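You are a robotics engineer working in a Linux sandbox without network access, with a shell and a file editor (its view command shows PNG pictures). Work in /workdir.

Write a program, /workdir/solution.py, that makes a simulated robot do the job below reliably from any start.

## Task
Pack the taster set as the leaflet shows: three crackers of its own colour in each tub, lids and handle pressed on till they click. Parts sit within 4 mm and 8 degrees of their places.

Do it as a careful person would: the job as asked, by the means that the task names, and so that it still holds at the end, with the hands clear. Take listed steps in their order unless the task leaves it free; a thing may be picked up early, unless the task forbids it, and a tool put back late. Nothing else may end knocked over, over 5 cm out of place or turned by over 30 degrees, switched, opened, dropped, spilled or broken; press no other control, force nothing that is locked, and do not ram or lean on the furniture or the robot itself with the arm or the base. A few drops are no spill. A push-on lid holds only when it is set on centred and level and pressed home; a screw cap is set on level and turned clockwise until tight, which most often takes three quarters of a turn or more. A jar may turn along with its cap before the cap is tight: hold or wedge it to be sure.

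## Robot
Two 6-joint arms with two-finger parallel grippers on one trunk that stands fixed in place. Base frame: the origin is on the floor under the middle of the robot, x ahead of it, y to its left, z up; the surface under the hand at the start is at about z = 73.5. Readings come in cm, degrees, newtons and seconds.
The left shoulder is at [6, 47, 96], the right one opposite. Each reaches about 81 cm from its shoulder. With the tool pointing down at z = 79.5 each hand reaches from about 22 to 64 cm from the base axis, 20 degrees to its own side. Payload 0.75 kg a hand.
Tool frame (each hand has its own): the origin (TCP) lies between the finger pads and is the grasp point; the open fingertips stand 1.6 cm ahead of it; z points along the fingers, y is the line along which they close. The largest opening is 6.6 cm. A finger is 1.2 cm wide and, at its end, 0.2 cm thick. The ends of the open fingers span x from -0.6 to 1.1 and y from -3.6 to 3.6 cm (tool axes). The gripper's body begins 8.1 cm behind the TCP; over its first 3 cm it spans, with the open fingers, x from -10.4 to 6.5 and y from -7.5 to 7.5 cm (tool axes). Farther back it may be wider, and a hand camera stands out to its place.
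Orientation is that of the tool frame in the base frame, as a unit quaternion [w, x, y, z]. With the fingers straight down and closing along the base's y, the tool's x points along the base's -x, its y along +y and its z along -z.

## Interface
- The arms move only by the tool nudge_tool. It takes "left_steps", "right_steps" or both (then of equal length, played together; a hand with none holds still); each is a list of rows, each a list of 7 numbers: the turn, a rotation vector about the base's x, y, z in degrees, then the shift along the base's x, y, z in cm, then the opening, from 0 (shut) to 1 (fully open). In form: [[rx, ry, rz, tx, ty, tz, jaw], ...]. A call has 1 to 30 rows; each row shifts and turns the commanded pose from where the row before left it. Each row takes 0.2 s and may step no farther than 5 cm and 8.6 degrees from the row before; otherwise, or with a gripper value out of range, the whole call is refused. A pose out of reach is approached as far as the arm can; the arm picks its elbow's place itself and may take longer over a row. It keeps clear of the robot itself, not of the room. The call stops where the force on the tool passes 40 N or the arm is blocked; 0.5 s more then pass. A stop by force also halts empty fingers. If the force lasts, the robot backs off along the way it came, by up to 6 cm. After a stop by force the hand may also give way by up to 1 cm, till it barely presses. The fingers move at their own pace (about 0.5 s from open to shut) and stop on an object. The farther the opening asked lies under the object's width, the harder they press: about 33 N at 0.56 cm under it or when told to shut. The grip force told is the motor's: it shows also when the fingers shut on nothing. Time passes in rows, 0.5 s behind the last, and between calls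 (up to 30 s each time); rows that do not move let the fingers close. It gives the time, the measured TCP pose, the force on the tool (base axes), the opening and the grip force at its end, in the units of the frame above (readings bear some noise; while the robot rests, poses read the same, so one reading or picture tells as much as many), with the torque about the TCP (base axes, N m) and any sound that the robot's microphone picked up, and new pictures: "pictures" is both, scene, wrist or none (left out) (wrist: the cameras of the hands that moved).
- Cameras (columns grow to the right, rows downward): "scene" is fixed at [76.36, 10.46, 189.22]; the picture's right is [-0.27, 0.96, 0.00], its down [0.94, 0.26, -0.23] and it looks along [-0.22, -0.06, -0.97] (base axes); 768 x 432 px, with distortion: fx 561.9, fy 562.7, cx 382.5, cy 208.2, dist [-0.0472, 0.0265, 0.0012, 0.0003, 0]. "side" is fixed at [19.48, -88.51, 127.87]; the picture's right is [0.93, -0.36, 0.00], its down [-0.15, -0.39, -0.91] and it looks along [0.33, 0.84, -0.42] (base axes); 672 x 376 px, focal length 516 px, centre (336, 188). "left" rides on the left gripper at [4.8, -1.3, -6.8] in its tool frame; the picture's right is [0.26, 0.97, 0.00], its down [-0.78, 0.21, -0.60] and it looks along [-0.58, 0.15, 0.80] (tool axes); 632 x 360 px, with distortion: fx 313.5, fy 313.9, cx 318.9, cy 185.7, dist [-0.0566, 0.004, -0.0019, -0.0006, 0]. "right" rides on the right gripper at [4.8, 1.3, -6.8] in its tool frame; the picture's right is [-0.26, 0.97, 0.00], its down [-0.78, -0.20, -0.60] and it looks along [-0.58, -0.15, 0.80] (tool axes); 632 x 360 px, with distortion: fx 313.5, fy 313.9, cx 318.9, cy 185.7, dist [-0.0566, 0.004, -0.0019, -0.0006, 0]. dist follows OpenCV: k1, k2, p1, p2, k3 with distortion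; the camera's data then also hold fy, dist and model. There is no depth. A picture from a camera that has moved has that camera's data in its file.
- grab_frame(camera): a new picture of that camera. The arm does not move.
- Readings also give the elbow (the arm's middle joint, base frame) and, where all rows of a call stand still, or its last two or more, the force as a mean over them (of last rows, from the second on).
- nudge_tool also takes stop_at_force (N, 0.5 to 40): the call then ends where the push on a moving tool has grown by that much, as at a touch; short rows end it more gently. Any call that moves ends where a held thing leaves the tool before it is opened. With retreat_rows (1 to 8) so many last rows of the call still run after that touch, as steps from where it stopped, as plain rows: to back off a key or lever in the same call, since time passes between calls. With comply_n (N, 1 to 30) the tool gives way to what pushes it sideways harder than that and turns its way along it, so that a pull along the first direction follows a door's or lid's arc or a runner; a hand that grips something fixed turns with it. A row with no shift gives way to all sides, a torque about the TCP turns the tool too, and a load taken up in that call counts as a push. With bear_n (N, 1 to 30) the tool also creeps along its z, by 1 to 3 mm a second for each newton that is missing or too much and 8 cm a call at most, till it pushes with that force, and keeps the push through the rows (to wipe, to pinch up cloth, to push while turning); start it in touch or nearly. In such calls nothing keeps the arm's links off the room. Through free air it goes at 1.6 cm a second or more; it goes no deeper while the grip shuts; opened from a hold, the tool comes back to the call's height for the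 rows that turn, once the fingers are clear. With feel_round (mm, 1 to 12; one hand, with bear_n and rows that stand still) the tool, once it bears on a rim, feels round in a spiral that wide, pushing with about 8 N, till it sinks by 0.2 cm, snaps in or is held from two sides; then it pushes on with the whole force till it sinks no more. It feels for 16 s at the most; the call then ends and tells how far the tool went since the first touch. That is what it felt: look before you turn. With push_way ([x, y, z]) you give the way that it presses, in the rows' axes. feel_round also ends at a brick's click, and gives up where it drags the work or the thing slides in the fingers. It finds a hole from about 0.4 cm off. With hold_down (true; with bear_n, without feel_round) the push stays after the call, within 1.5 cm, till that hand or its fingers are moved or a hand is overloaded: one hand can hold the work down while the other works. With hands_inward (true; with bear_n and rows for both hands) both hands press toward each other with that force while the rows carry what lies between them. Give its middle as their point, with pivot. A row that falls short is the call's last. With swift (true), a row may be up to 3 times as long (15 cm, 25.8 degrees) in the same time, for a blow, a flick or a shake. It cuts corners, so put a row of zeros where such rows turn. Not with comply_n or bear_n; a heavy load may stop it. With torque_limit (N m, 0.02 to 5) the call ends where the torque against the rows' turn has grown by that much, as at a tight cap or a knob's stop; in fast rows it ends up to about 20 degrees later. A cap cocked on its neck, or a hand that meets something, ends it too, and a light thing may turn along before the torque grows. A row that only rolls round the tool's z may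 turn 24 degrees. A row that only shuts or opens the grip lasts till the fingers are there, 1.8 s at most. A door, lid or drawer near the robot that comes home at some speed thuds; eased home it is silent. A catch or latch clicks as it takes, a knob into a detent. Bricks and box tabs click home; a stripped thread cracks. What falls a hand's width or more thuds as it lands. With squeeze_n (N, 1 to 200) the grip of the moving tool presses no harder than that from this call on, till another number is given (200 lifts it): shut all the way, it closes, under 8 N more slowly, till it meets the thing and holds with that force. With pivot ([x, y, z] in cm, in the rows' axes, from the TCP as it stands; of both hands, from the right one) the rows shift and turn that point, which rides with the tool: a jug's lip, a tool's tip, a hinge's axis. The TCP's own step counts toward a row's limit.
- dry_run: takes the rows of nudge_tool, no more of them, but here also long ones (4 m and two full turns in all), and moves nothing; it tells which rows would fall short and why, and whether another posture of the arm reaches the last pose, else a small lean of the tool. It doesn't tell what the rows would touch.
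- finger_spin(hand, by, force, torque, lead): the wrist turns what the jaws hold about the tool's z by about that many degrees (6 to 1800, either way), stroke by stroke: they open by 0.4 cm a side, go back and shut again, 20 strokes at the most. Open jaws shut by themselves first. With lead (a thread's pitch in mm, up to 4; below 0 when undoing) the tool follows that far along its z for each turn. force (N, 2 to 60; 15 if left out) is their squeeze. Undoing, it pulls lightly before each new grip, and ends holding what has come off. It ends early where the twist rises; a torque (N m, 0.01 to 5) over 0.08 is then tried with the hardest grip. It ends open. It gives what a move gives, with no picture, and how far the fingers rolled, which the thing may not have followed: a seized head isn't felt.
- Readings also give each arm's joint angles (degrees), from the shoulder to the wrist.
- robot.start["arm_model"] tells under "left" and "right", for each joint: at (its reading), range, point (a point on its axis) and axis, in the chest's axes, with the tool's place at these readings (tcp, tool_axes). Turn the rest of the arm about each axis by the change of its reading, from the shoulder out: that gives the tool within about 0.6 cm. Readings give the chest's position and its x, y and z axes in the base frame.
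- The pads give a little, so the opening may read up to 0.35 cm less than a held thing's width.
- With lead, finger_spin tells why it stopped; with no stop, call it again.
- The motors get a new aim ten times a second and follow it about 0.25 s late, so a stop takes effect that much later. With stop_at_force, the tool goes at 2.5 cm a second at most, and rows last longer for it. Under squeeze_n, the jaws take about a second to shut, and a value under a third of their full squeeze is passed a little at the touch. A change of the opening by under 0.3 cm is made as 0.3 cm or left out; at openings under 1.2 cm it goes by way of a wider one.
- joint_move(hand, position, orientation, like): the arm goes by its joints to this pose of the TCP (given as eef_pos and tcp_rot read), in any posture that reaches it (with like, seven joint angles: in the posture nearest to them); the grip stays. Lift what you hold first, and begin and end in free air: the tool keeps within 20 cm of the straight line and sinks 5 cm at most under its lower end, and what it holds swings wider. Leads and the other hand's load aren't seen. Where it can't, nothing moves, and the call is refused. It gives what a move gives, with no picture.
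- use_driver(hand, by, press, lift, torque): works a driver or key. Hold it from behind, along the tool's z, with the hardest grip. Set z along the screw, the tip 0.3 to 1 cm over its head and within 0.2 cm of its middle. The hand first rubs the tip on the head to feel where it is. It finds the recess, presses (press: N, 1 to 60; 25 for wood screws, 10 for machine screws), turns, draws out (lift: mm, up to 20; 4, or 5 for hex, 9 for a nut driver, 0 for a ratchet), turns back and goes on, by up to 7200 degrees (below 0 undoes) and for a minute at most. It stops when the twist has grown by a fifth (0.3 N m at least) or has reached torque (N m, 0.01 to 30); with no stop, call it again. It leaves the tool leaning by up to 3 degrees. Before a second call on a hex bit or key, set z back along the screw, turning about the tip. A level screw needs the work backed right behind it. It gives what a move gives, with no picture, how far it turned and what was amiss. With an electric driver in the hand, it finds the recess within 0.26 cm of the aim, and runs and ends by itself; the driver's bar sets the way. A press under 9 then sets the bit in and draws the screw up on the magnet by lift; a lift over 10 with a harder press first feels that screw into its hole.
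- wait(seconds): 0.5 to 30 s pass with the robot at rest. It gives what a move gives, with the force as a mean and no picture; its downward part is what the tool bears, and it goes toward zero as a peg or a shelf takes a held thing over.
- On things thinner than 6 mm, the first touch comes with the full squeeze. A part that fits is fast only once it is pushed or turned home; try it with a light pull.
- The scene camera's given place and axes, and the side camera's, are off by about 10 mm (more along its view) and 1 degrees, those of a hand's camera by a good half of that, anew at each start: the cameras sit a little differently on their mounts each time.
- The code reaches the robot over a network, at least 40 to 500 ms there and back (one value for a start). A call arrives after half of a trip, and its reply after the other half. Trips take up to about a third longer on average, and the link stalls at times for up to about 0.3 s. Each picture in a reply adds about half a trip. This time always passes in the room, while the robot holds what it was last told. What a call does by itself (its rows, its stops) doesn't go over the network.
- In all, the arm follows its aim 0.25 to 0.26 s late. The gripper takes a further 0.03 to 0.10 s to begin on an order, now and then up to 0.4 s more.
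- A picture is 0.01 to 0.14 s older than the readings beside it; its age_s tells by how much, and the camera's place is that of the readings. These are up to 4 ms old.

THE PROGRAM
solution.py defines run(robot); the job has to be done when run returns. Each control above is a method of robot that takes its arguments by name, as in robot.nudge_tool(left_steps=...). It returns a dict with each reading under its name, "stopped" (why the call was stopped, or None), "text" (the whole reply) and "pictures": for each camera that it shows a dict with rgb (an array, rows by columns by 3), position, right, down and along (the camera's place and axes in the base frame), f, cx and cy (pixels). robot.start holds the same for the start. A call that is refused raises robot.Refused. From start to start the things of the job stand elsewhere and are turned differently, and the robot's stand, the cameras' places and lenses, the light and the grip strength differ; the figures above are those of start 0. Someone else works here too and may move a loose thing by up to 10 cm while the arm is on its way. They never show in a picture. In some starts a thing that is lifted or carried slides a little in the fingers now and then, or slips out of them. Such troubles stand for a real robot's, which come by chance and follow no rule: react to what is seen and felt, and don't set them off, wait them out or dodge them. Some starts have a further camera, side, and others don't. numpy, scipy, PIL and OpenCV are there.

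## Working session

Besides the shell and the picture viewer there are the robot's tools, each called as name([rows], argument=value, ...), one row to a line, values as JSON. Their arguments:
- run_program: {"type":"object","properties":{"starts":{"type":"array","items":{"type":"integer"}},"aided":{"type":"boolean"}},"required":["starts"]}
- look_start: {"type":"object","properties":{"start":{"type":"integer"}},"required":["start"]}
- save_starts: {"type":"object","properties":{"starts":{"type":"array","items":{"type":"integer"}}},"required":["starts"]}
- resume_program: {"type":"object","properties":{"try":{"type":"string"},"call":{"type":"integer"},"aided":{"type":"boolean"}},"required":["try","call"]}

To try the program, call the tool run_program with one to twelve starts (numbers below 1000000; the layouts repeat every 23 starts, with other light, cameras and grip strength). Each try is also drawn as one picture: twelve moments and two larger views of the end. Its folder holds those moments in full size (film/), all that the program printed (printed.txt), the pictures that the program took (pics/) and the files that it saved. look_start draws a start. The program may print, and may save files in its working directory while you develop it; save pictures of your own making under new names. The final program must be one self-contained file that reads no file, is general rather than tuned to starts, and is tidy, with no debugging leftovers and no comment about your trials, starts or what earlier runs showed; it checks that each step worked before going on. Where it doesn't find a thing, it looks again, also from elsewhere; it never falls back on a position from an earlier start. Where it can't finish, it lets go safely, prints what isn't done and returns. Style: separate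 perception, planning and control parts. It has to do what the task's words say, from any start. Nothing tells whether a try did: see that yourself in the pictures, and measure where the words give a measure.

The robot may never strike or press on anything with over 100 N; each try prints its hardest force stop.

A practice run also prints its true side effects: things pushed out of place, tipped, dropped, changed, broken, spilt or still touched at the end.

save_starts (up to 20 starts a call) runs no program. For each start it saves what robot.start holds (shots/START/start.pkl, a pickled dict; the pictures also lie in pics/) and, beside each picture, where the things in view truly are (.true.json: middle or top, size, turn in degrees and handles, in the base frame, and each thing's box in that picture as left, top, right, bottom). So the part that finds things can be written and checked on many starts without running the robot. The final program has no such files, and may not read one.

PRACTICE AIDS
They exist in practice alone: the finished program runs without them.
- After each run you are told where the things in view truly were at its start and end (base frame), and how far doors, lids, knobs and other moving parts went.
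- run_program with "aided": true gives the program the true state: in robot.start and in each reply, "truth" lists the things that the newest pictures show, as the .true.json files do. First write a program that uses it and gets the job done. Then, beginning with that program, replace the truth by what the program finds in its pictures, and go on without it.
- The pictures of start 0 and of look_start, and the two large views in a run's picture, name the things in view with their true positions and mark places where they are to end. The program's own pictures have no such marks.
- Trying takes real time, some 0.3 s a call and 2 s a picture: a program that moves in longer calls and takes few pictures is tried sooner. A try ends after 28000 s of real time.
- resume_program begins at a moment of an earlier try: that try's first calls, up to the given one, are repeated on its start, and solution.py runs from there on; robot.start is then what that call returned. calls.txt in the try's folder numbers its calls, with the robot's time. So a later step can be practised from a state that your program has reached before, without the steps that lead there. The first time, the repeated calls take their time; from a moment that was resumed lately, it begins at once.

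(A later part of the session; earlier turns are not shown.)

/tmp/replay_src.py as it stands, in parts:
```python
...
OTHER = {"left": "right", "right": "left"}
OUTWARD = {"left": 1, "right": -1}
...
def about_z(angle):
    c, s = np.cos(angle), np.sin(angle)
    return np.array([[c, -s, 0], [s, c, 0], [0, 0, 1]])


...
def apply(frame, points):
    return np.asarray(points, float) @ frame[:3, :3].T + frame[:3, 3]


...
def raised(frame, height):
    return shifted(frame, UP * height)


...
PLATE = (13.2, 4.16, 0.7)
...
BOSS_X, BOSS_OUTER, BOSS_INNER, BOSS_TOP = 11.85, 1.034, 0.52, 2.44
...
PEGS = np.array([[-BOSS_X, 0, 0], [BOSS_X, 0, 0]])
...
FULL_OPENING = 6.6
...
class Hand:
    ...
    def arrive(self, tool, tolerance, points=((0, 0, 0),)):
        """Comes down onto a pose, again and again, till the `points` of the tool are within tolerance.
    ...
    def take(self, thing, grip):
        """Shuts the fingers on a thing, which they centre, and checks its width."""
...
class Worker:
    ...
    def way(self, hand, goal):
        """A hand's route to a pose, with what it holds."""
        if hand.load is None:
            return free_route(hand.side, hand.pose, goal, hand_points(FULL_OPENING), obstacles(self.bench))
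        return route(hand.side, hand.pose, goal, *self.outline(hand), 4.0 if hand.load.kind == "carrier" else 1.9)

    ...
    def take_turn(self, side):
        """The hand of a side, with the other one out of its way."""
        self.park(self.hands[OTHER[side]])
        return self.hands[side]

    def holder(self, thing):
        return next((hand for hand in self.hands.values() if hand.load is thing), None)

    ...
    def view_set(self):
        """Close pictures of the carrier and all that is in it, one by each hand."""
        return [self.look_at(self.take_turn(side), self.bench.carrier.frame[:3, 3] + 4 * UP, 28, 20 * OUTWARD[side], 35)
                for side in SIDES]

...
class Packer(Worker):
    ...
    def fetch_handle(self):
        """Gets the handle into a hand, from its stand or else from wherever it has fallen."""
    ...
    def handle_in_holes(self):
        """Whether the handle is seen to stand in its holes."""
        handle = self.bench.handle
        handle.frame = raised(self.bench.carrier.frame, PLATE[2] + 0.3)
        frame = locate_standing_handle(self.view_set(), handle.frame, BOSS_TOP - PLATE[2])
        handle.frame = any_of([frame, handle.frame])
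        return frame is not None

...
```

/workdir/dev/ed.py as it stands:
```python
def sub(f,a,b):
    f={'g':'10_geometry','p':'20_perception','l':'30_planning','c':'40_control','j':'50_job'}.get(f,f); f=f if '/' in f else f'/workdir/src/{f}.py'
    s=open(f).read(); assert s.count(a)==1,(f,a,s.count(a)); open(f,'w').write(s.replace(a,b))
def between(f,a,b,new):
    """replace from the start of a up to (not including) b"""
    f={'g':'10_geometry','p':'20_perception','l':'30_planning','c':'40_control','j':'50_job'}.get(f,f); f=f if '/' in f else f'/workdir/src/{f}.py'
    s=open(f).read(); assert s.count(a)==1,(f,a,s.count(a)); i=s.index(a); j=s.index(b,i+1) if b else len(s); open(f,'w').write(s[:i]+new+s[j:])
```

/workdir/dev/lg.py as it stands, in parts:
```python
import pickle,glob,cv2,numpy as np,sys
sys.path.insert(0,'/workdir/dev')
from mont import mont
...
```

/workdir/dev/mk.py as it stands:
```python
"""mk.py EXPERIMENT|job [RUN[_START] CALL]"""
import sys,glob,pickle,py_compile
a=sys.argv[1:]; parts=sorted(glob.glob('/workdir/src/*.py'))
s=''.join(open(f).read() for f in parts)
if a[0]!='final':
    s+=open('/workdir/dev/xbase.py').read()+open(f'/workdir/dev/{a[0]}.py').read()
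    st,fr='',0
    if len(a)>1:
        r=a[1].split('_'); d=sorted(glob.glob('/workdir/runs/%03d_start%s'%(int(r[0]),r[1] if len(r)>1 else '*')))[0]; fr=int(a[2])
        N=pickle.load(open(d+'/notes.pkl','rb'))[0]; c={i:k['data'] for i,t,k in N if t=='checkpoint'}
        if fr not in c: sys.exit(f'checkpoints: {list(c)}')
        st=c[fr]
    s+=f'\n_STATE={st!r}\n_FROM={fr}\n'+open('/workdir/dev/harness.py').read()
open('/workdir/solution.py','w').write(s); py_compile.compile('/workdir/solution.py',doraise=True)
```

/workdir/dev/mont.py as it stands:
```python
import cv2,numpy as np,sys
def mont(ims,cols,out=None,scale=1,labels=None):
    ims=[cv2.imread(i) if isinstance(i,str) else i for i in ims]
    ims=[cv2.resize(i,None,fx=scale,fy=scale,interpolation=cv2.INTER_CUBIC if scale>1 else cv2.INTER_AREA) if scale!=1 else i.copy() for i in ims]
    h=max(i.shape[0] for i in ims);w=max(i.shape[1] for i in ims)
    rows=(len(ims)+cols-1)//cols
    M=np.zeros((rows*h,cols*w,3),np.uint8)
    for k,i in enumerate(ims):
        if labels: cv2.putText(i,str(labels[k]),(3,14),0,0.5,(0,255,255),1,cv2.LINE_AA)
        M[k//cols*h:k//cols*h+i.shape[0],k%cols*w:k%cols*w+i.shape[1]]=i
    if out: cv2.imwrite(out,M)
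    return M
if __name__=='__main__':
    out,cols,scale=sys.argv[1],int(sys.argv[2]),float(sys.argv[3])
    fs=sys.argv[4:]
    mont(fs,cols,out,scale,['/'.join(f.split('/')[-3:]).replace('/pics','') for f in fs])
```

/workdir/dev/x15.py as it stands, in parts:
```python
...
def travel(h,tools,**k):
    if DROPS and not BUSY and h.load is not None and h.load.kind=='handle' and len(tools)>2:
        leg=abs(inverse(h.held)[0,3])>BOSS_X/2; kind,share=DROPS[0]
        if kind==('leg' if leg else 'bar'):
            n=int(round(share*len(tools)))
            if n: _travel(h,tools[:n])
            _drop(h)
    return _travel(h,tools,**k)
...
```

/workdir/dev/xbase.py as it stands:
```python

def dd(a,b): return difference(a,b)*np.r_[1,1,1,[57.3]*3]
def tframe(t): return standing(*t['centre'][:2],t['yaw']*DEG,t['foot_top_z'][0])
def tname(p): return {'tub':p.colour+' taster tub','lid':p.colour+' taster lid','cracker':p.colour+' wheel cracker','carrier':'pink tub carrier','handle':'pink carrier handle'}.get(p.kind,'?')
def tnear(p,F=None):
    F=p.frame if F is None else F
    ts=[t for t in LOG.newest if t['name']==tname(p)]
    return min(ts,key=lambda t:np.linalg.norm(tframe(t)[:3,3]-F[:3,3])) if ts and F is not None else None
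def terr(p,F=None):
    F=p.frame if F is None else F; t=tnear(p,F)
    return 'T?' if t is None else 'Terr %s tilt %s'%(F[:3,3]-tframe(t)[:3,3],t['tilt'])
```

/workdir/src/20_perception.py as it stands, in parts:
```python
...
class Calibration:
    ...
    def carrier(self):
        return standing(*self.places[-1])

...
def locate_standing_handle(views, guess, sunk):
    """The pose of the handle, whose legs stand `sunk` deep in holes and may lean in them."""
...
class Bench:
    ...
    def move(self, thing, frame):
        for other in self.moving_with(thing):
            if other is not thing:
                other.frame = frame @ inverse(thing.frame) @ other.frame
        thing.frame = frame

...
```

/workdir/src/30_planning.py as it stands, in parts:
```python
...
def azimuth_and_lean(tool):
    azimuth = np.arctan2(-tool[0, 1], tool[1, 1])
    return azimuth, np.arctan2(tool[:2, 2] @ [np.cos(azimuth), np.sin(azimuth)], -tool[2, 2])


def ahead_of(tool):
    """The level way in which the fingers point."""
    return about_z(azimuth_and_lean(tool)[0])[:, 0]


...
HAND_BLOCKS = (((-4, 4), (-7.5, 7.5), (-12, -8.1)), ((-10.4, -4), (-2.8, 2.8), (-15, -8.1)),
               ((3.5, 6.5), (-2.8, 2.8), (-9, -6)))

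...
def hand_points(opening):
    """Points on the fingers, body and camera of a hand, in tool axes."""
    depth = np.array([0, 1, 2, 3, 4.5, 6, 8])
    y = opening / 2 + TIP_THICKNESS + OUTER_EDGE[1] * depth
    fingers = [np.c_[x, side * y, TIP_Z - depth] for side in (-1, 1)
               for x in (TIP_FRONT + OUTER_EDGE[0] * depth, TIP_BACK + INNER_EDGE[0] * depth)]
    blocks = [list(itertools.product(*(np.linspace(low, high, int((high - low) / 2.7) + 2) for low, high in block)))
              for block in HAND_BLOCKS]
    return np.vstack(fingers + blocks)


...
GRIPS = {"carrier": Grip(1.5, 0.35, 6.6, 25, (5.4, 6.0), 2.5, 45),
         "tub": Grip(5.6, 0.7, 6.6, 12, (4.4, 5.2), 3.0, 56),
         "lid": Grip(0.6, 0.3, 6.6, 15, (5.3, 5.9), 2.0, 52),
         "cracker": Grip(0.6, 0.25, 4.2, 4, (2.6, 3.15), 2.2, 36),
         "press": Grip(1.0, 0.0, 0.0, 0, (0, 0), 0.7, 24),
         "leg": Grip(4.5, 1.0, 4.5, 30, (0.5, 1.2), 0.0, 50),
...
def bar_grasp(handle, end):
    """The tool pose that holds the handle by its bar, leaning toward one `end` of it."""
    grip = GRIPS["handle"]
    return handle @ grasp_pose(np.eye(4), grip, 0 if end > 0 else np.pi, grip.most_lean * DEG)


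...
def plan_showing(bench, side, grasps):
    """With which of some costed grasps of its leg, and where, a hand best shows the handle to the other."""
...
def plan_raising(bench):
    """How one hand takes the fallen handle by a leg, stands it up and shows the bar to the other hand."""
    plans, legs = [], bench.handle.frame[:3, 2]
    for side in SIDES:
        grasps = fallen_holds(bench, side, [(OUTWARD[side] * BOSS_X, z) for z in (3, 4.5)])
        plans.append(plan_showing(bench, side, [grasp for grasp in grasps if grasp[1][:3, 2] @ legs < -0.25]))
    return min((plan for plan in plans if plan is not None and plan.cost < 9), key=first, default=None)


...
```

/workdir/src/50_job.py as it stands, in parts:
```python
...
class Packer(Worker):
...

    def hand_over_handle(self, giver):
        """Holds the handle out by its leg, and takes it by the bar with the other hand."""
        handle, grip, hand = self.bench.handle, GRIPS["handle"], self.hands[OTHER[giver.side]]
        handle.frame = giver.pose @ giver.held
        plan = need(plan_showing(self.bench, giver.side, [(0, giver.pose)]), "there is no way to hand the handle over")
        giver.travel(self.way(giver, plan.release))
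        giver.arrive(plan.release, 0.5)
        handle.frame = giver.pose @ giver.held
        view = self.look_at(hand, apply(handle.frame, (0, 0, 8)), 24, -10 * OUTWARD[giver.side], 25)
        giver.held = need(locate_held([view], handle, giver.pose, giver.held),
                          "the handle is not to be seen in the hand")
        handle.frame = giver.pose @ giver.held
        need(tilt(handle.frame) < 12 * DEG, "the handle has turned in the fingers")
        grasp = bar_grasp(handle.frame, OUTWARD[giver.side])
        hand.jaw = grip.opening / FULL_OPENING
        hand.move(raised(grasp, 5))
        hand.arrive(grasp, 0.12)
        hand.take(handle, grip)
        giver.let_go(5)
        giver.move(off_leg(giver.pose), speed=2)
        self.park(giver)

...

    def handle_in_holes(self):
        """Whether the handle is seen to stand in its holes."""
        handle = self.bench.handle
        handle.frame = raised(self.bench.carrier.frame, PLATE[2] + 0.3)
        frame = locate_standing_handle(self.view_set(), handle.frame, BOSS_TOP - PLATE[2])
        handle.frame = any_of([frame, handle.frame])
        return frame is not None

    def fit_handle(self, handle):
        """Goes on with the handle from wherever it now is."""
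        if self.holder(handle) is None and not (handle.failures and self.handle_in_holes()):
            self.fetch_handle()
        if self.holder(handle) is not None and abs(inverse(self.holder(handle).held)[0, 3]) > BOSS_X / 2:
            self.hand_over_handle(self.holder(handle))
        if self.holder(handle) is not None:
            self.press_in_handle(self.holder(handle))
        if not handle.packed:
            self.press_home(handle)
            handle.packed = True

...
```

View /workdir/v/c.png

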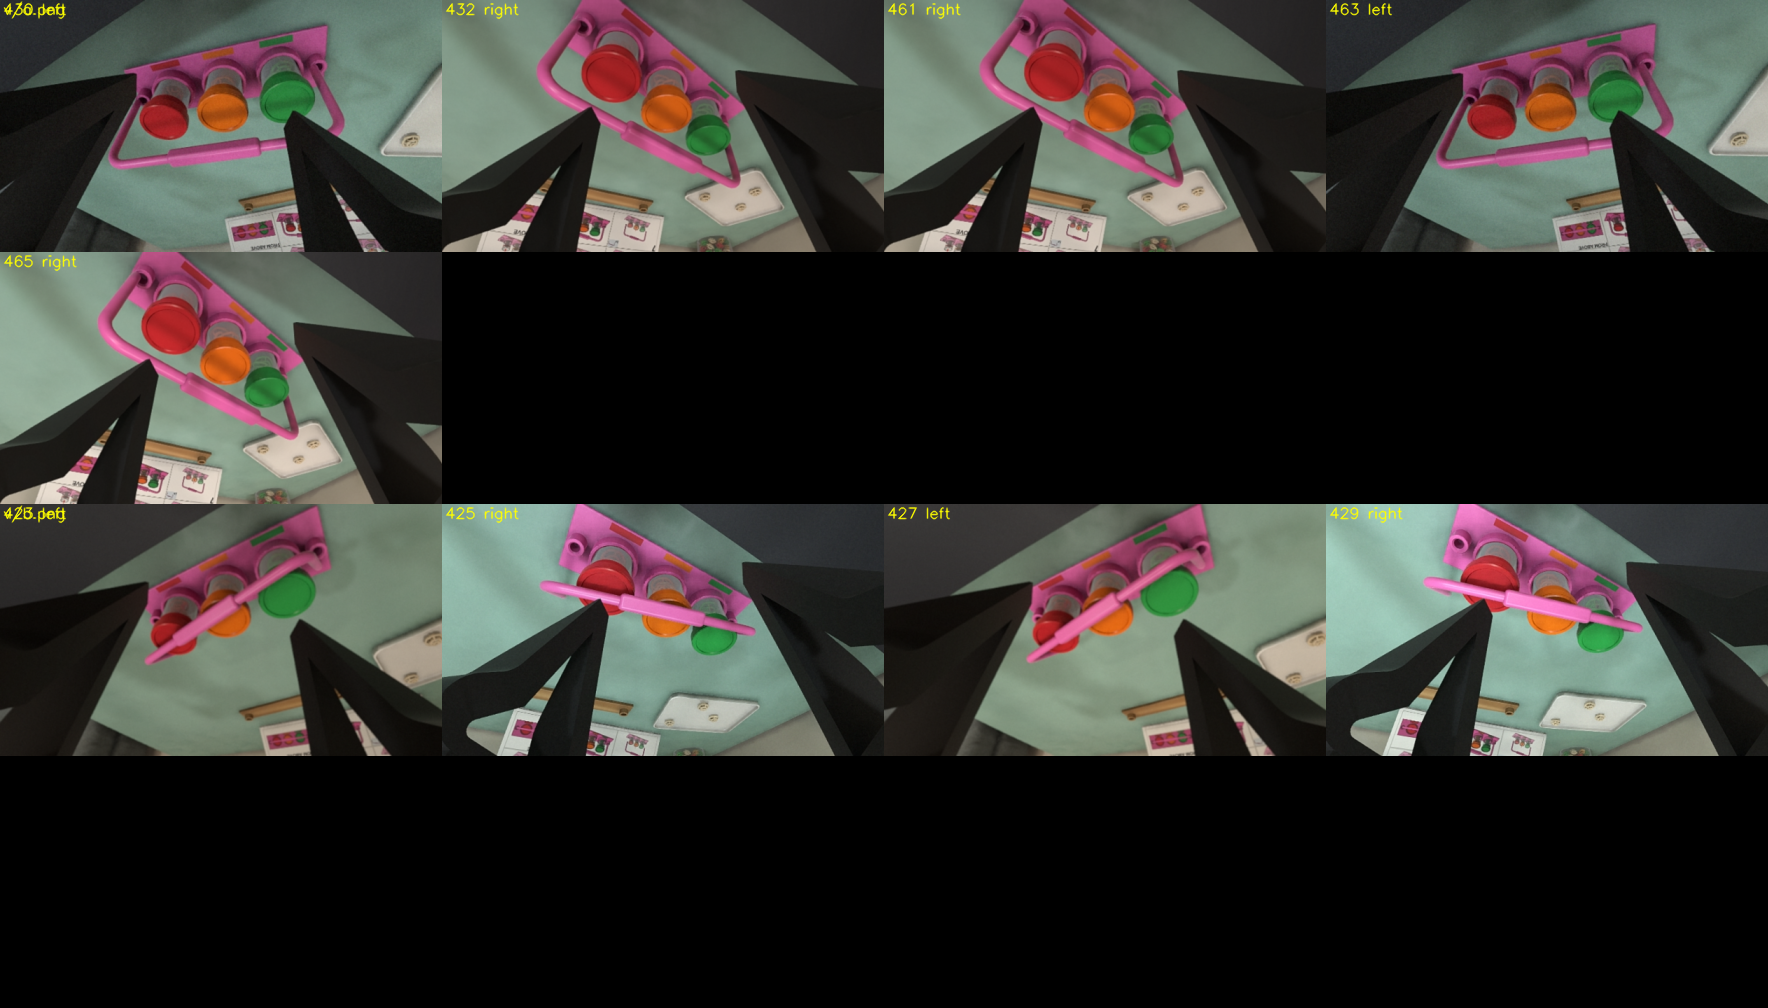

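```bash
cd /workdir && grep -h 'handle True' runs/050_start{836079,843170,845196}/dbg.txt; sed -n '/^\[39[2-3]\]/p' runs/050_start843170/dbg.txt | cut -c1-170; python dev/lg.py 50_843170 v/a.png 3 0.7 390-393; python - <<'E'
import sys; sys.path.insert(0,'/workdir/dev')
from ed import *
sub('l','''    """The level way in which the fingers point."""
    return about_z(azimuth_and_lean(tool)[0])[:, 0]''','''    """The level way that leads away from the camera's side of the hand."""
    return about_z(azimuth_and_lean(tool)[0])[:, 0]''')
sub('l','''        plans.append(plan_showing(bench, side, [grasp for grasp in grasps if grasp[1][:3, 2] @ legs < -0.25]))
''','''        grasps = [(cost, tool) for cost, tool in grasps if max(legs @ tool[:3, [0, 2]]) < -0.25]
        plans.append(plan_showing(bench, side, grasps))
''')
sub('l','''    """How one hand takes the fallen handle by a leg, stands it up and shows the bar to the other hand."""''',
'''    """How one hand takes the fallen handle by a leg, stands it up and shows the bar to the other hand.

    Once the handle stands, the fingers must point somewhat down, with the camera under them.
    """''')
sub('l','''               ((3.5, 6.5), (-2.8, 2.8), (-9, -6)))''','''               ((3.5, 6.5), (-2.8, 2.8), (-9, -6)), ((-3.5, 3.5), (-2.6, 2.6), (-21, -19)))''')
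sub('l','"""Points on the fingers, body and camera of a hand, in tool axes."""','"""Points on the fingers, body, camera and wrist of a hand, in tool axes."""')
sub('j','''    def hand_over_handle(self, giver):
        """Holds the handle out by its leg, and takes it by the bar with the other hand."""
        handle, grip, hand = self.bench.handle, GRIPS["handle"], self.hands[OTHER[giver.side]]
''','''    def take_bar(self, hand):
        """Takes the handle by its bar, with the fingers leaning along it toward the other arm."""
        handle, grip = self.bench.handle, GRIPS["handle"]
        grasp = bar_grasp(handle.frame, -OUTWARD[hand.side] * handle.frame[1, 0])
        hand.jaw = grip.opening / FULL_OPENING
        hand.travel(self.way(hand, raised(grasp, 5)))
        hand.arrive(grasp, 0.12)
        hand.take(handle, grip)

    def hand_over_handle(self, giver):
        """Holds the handle out by its leg, and takes it by the bar with the other hand."""
        handle, hand = self.bench.handle, self.hands[OTHER[giver.side]]
''')
sub('j','''        grasp = bar_grasp(handle.frame, OUTWARD[giver.side])
        hand.jaw = grip.opening / FULL_OPENING
        hand.move(raised(grasp, 5))
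        hand.arrive(grasp, 0.12)
        hand.take(handle, grip)
''','''        self.take_bar(hand)
''')
between('j','    def handle_in_holes(self):','        if self.holder(handle) is not None and abs(','''    def handle_on_carrier(self):
        """Whether the handle is seen to stand on the carrier.  If it has missed its holes, a hand takes it."""
        handle, seat = self.bench.handle, raised(self.bench.carrier.frame, PLATE[2] + 0.3)
        handle.frame = seat
        frame = locate_standing_handle(self.view_set(), seat, BOSS_TOP - PLATE[2])
        if frame is not None:
            handle.frame = frame
            if np.linalg.norm(apply(frame, PEGS) - apply(seat, PEGS), axis=1).max() > 0.9:
                self.take_bar(self.take_turn("right"))
        return frame is not None

    def fit_handle(self, handle):
        """Goes on with the handle from wherever it now is."""
        if self.holder(handle) is None and not (handle.failures and self.handle_on_carrier()):
            self.fetch_handle()
''')
E
```

```text
[328]   handle True [ 0.26  0.25 -0.14 -0.    0.   -0.85] (243 0.96)
[438]   handle True [-0.03 -0.   -0.17 -0.    0.   -0.33] (306 0.74)
[450]   handle True [-0.02  0.04 -0.09 -0.    0.   -0.03] (317 0.76)
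[327]   handle True [ 0.34  0.43 -0.12 -0.    0.   -0.68] (233 0.86)
[477]   handle True [-0.11 -0.01 -0.15 -0.   -0.    0.66] (320 0.77)
[491]   handle True [-0.    0.06 -0.16 -0.   -0.   -0.04] (289 0.69)
[311]   handle True [ 0.46 -0.16 -0.03 -0.    0.   -1.86] (265 0.92)
[418]   handle True [-0.01 -0.08 -0.17 -0.    0.    0.36] (328 0.78)
[430]   handle True [-0.03  0.02 -0.13 -0.    0.    0.03] (315 0.75)
[392]   fallen (array([ 42.7 , -26.19,  74.15]), 91, 90, 1, array([ 0.41, -0.3 , -1.01,  0.57, -0.13,  0.49])) (318 1.00) []
[392]   plan_raising True
[392]   plan right cost 3.3 lean -30 az -13>-23
[392]   plan_raising True
[392]   plan right cost 3.3 lean -30 az -13>-23
[393]   fallen None (1 0.01) []
[393] Packing the pink handle: the handle is not to be seen.
['391 right', '392 right', '393 right']
```

View /workdir/v/a.png

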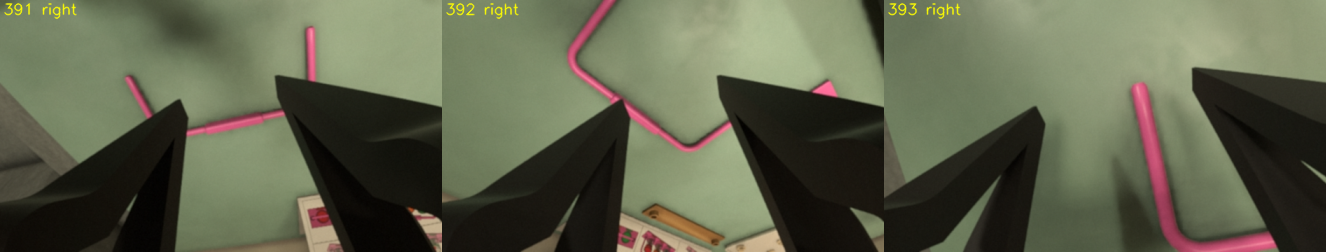

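```bash
cd /workdir && python dev/mk.py job 50_837092 461 && echo ok
```

```text
ok
```

resume_program(try="050_start837092", call=461, aided=true)

```text
start 837092: the program ran to its end; ended at 941 s after 31 calls; force stops 0; side effects: none; picture: runs/051_start837092/film.png
truly, at the start (base frame, cm): pink tub carrier middle [58.0, -0.4, 74.7], turned -90.0 degrees; green taster tub middle [38.3, -26.1, 77.1], turned -18.0 degrees; green wheel cracker middle [51.1, 41.7, 74.7], turned -162.0 degrees; green wheel cracker middle [50.7, 28.8, 74.7], turned 111.0 degrees; green wheel cracker middle [63.3, 41.5, 74.7], turned -117.0 degrees; orange taster tub middle [57.6, -19.0, 77.1], turned 8.0 degrees; orange wheel cracker middle [46.0, 31.5, 74.7], turned -126.0 degrees; orange wheel cracker middle [58.6, 44.0, 74.7], turned 57.0 degrees; orange wheel cracker middle [58.2, 31.5, 74.7], turned 41.0 degrees; red taster tub middle [44.8, -1.8, 77.1], turned -71.0 degrees; red wheel cracker middle [53.4, 46.3, 74.7], turned 54.0 degrees; red wheel cracker middle [53.4, 34.2, 74.7], turned -44.0 degrees; red wheel cracker middle [60.5, 36.3, 74.7], turned 143.0 degrees; green taster lid middle [38.0, -15.1, 74.1], turned 120.0 degrees; orange taster lid middle [55.6, -46.6, 74.1], turned 37.0 degrees; red taster lid middle [58.8, -29.3, 74.1], turned 137.0 degrees
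truly, at the end (base frame, cm): pink tub carrier middle [30.7, 2.4, 74.7], turned -103.0 degrees; green taster tub middle [32.4, 9.3, 77.8], turned -23.0 degrees; green wheel cracker middle [32.4, 10.2, 78.5], turned 165.0 degrees; green wheel cracker middle [32.3, 9.8, 75.4], turned 161.0 degrees; green wheel cracker middle [32.5, 8.7, 77.1], turned -153.0 degrees; orange taster tub middle [30.8, 2.4, 77.8], turned 43.0 degrees; orange wheel cracker middle [31.1, 1.9, 75.4], turned -175.0 degrees; orange wheel cracker middle [31.4, 1.7, 78.5], turned 7.0 degrees; orange wheel cracker middle [30.3, 2.7, 77.1], turned -65.0 degrees; red taster tub middle [29.1, -4.7, 77.8], turned -60.0 degrees; red wheel cracker middle [28.5, -3.9, 76.8], turned 47.0 degrees; red wheel cracker middle [29.6, -5.3, 75.8], turned 164.0 degrees; red wheel cracker middle [29.8, -4.6, 78.2], turned 60.0 degrees; green taster lid middle [32.4, 9.3, 81.2], turned 104.0 degrees; orange taster lid middle [30.8, 2.4, 81.2], turned 99.0 degrees; red taster lid middle [29.1, -4.7, 81.2], turned -180.0 degrees
[492] The taster set is packed.
[492] real s 66 cpu 2
```

```bash
cd /workdir && for d in runs/0[2-5]*; do f=$d/dbg.txt; [ -f $f ] || f=$d/printed.txt; grep -H 'slipped out\|SLID' $f | grep -v 'Taking' | cut -c1-150; done | tail -50; ls runs | awk -F_ '$1>=20' | wc -l
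```

```text
runs/031_start53535/dbg.txt:[264] !! SLID green lid [-0.07  0.    0.02 -0.01 -6.   -0.03]
runs/031_start53535/dbg.txt:[312] !! SLID red lid [-0.97 -0.22  0.5  -0.05 10.11 -0.01]
runs/031_start53535/dbg.txt:[313] !! SLID red lid [ 0.97  0.23 -0.51 -0.22 -9.91  0.02]
runs/032_start20011/dbg.txt:[390] !! SLID pink handle [ -1.07   0.85   0.07  -5.99 -22.6    5.68]
runs/032_start20011/dbg.txt:[396] !! SLID pink handle [ 1.09 -0.57  0.47  1.09  4.06  4.56]
runs/033_start480049/dbg.txt:[37] Packing the green tub: the pink carrier has slipped out of the fingers.
runs/034_start520073/dbg.txt:[52] !! SLID red tub [ 0.26 -0.02  1.74 -0.23 -0.56  0.07]
runs/034_start520073/dbg.txt:[193] Packing the red cracker: the red cracker has slipped out of the fingers.
runs/034_start520073/dbg.txt:[261] Packing the red cracker: the red cracker has slipped out of the fingers.
runs/034_start530079/dbg.txt:[208] Packing the green cracker: the green cracker has slipped out of the fingers.
runs/034_start530079/dbg.txt:[291] Packing the red lid: the red lid has slipped out of the fingers.
runs/034_start540085/dbg.txt:[72] Packing the orange tub: the orange tub has slipped out of the fingers.
runs/034_start540085/dbg.txt:[149] Packing the green cracker: the green cracker has slipped out of the fingers.
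runs/034_start540085/dbg.txt:[224] Packing the orange cracker: the orange cracker has slipped out of the fingers.
runs/034_start540085/dbg.txt:[289] Packing the orange cracker: the orange cracker has slipped out of the fingers.
runs/034_start540085/dbg.txt:[384] Packing the red lid: the red lid has slipped out of the fingers.
runs/034_start540085/dbg.txt:[411] Packing the orange lid: the orange lid has slipped out of the fingers.
runs/034_start550091/dbg.txt:[106] Packing the green tub: the green tub has slipped out of the fingers.
runs/034_start560097/dbg.txt:[71] !! SLID orange tub [ 0.1  -0.06  1.89  0.29 -0.65 -0.03]
runs/034_start560097/dbg.txt:[109] Packing the green cracker: the green cracker has slipped out of the fingers.
runs/034_start560097/dbg.txt:[157] Packing the red cracker: the red cracker has slipped out of the fingers.
runs/034_start560097/dbg.txt:[270] Packing the orange cracker: the orange cracker has slipped out of the fingers.
runs/034_start560097/dbg.txt:[419] Packing the red lid: the red lid has slipped out of the fingers.
runs/034_start570103/dbg.txt:[71] Packing the orange tub: the orange tub has slipped out of the fingers.
runs/034_start570103/dbg.txt:[113] Packing the red tub: the red tub has slipped out of the fingers.
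runs/036_start620013/dbg.txt:[328] !! SLID red lid [-0.36 -0.06  0.2  -0.26  5.03  0.03]
runs/038_start707096/dbg.txt:[304] !! SLID red lid [-0.96 -0.17  0.7   0.01  9.9  -0.05]
runs/038_start707096/dbg.txt:[347] !! SLID red lid [  0.43   0.09  -0.49  -4.35 -22.33  -0.8 ]
runs/038_start710135/dbg.txt:[361] !! SLID red lid [-0.87 -0.25  0.67 -1.68  6.25  0.18]
runs/039_start713174/dbg.txt:[50] !! SLID red tub [-0.47  0.05 -0.52 -0.91 -1.49  0.29]
runs/041_start719252/dbg.txt:[401] !! SLID green lid [-0.1  -0.09  0.07  1.4  -5.47 -0.11]
runs/043_start819256/printed.txt:Packing the pink handle: the pink handle has slipped out of the fingers.
runs/047_start814191/dbg.txt:[358] !! SLID pink handle [ 1.42  0.31  3.03 -2.47  0.66 -5.26]
runs/047_start814191/dbg.txt:[373] !! SLID pink handle [ 0.37  0.41  0.58 -1.96 -2.21  1.08]
runs/049_start836079/dbg.txt:[399] !! SLID pink handle [-0.34 -0.03  0.88  2.53 -0.    1.05]
runs/050_start841144/dbg.txt:[456] !! SLID pink handle [-0.25  0.71  0.15 -0.43 -1.67 -0.6 ]
runs/050_start841144/dbg.txt:[468] !! SLID pink handle [-0.7  -0.19  0.58  0.75 -0.22 -0.57]
runs/050_start842157/dbg.txt:[445] !! SLID pink handle [-0.42 -0.67 -0.05  1.82 -0.93 -0.34]
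172
```

```bash
cd /workdir && python dev/mk.py x15 && echo ok
```

```text
ok
```

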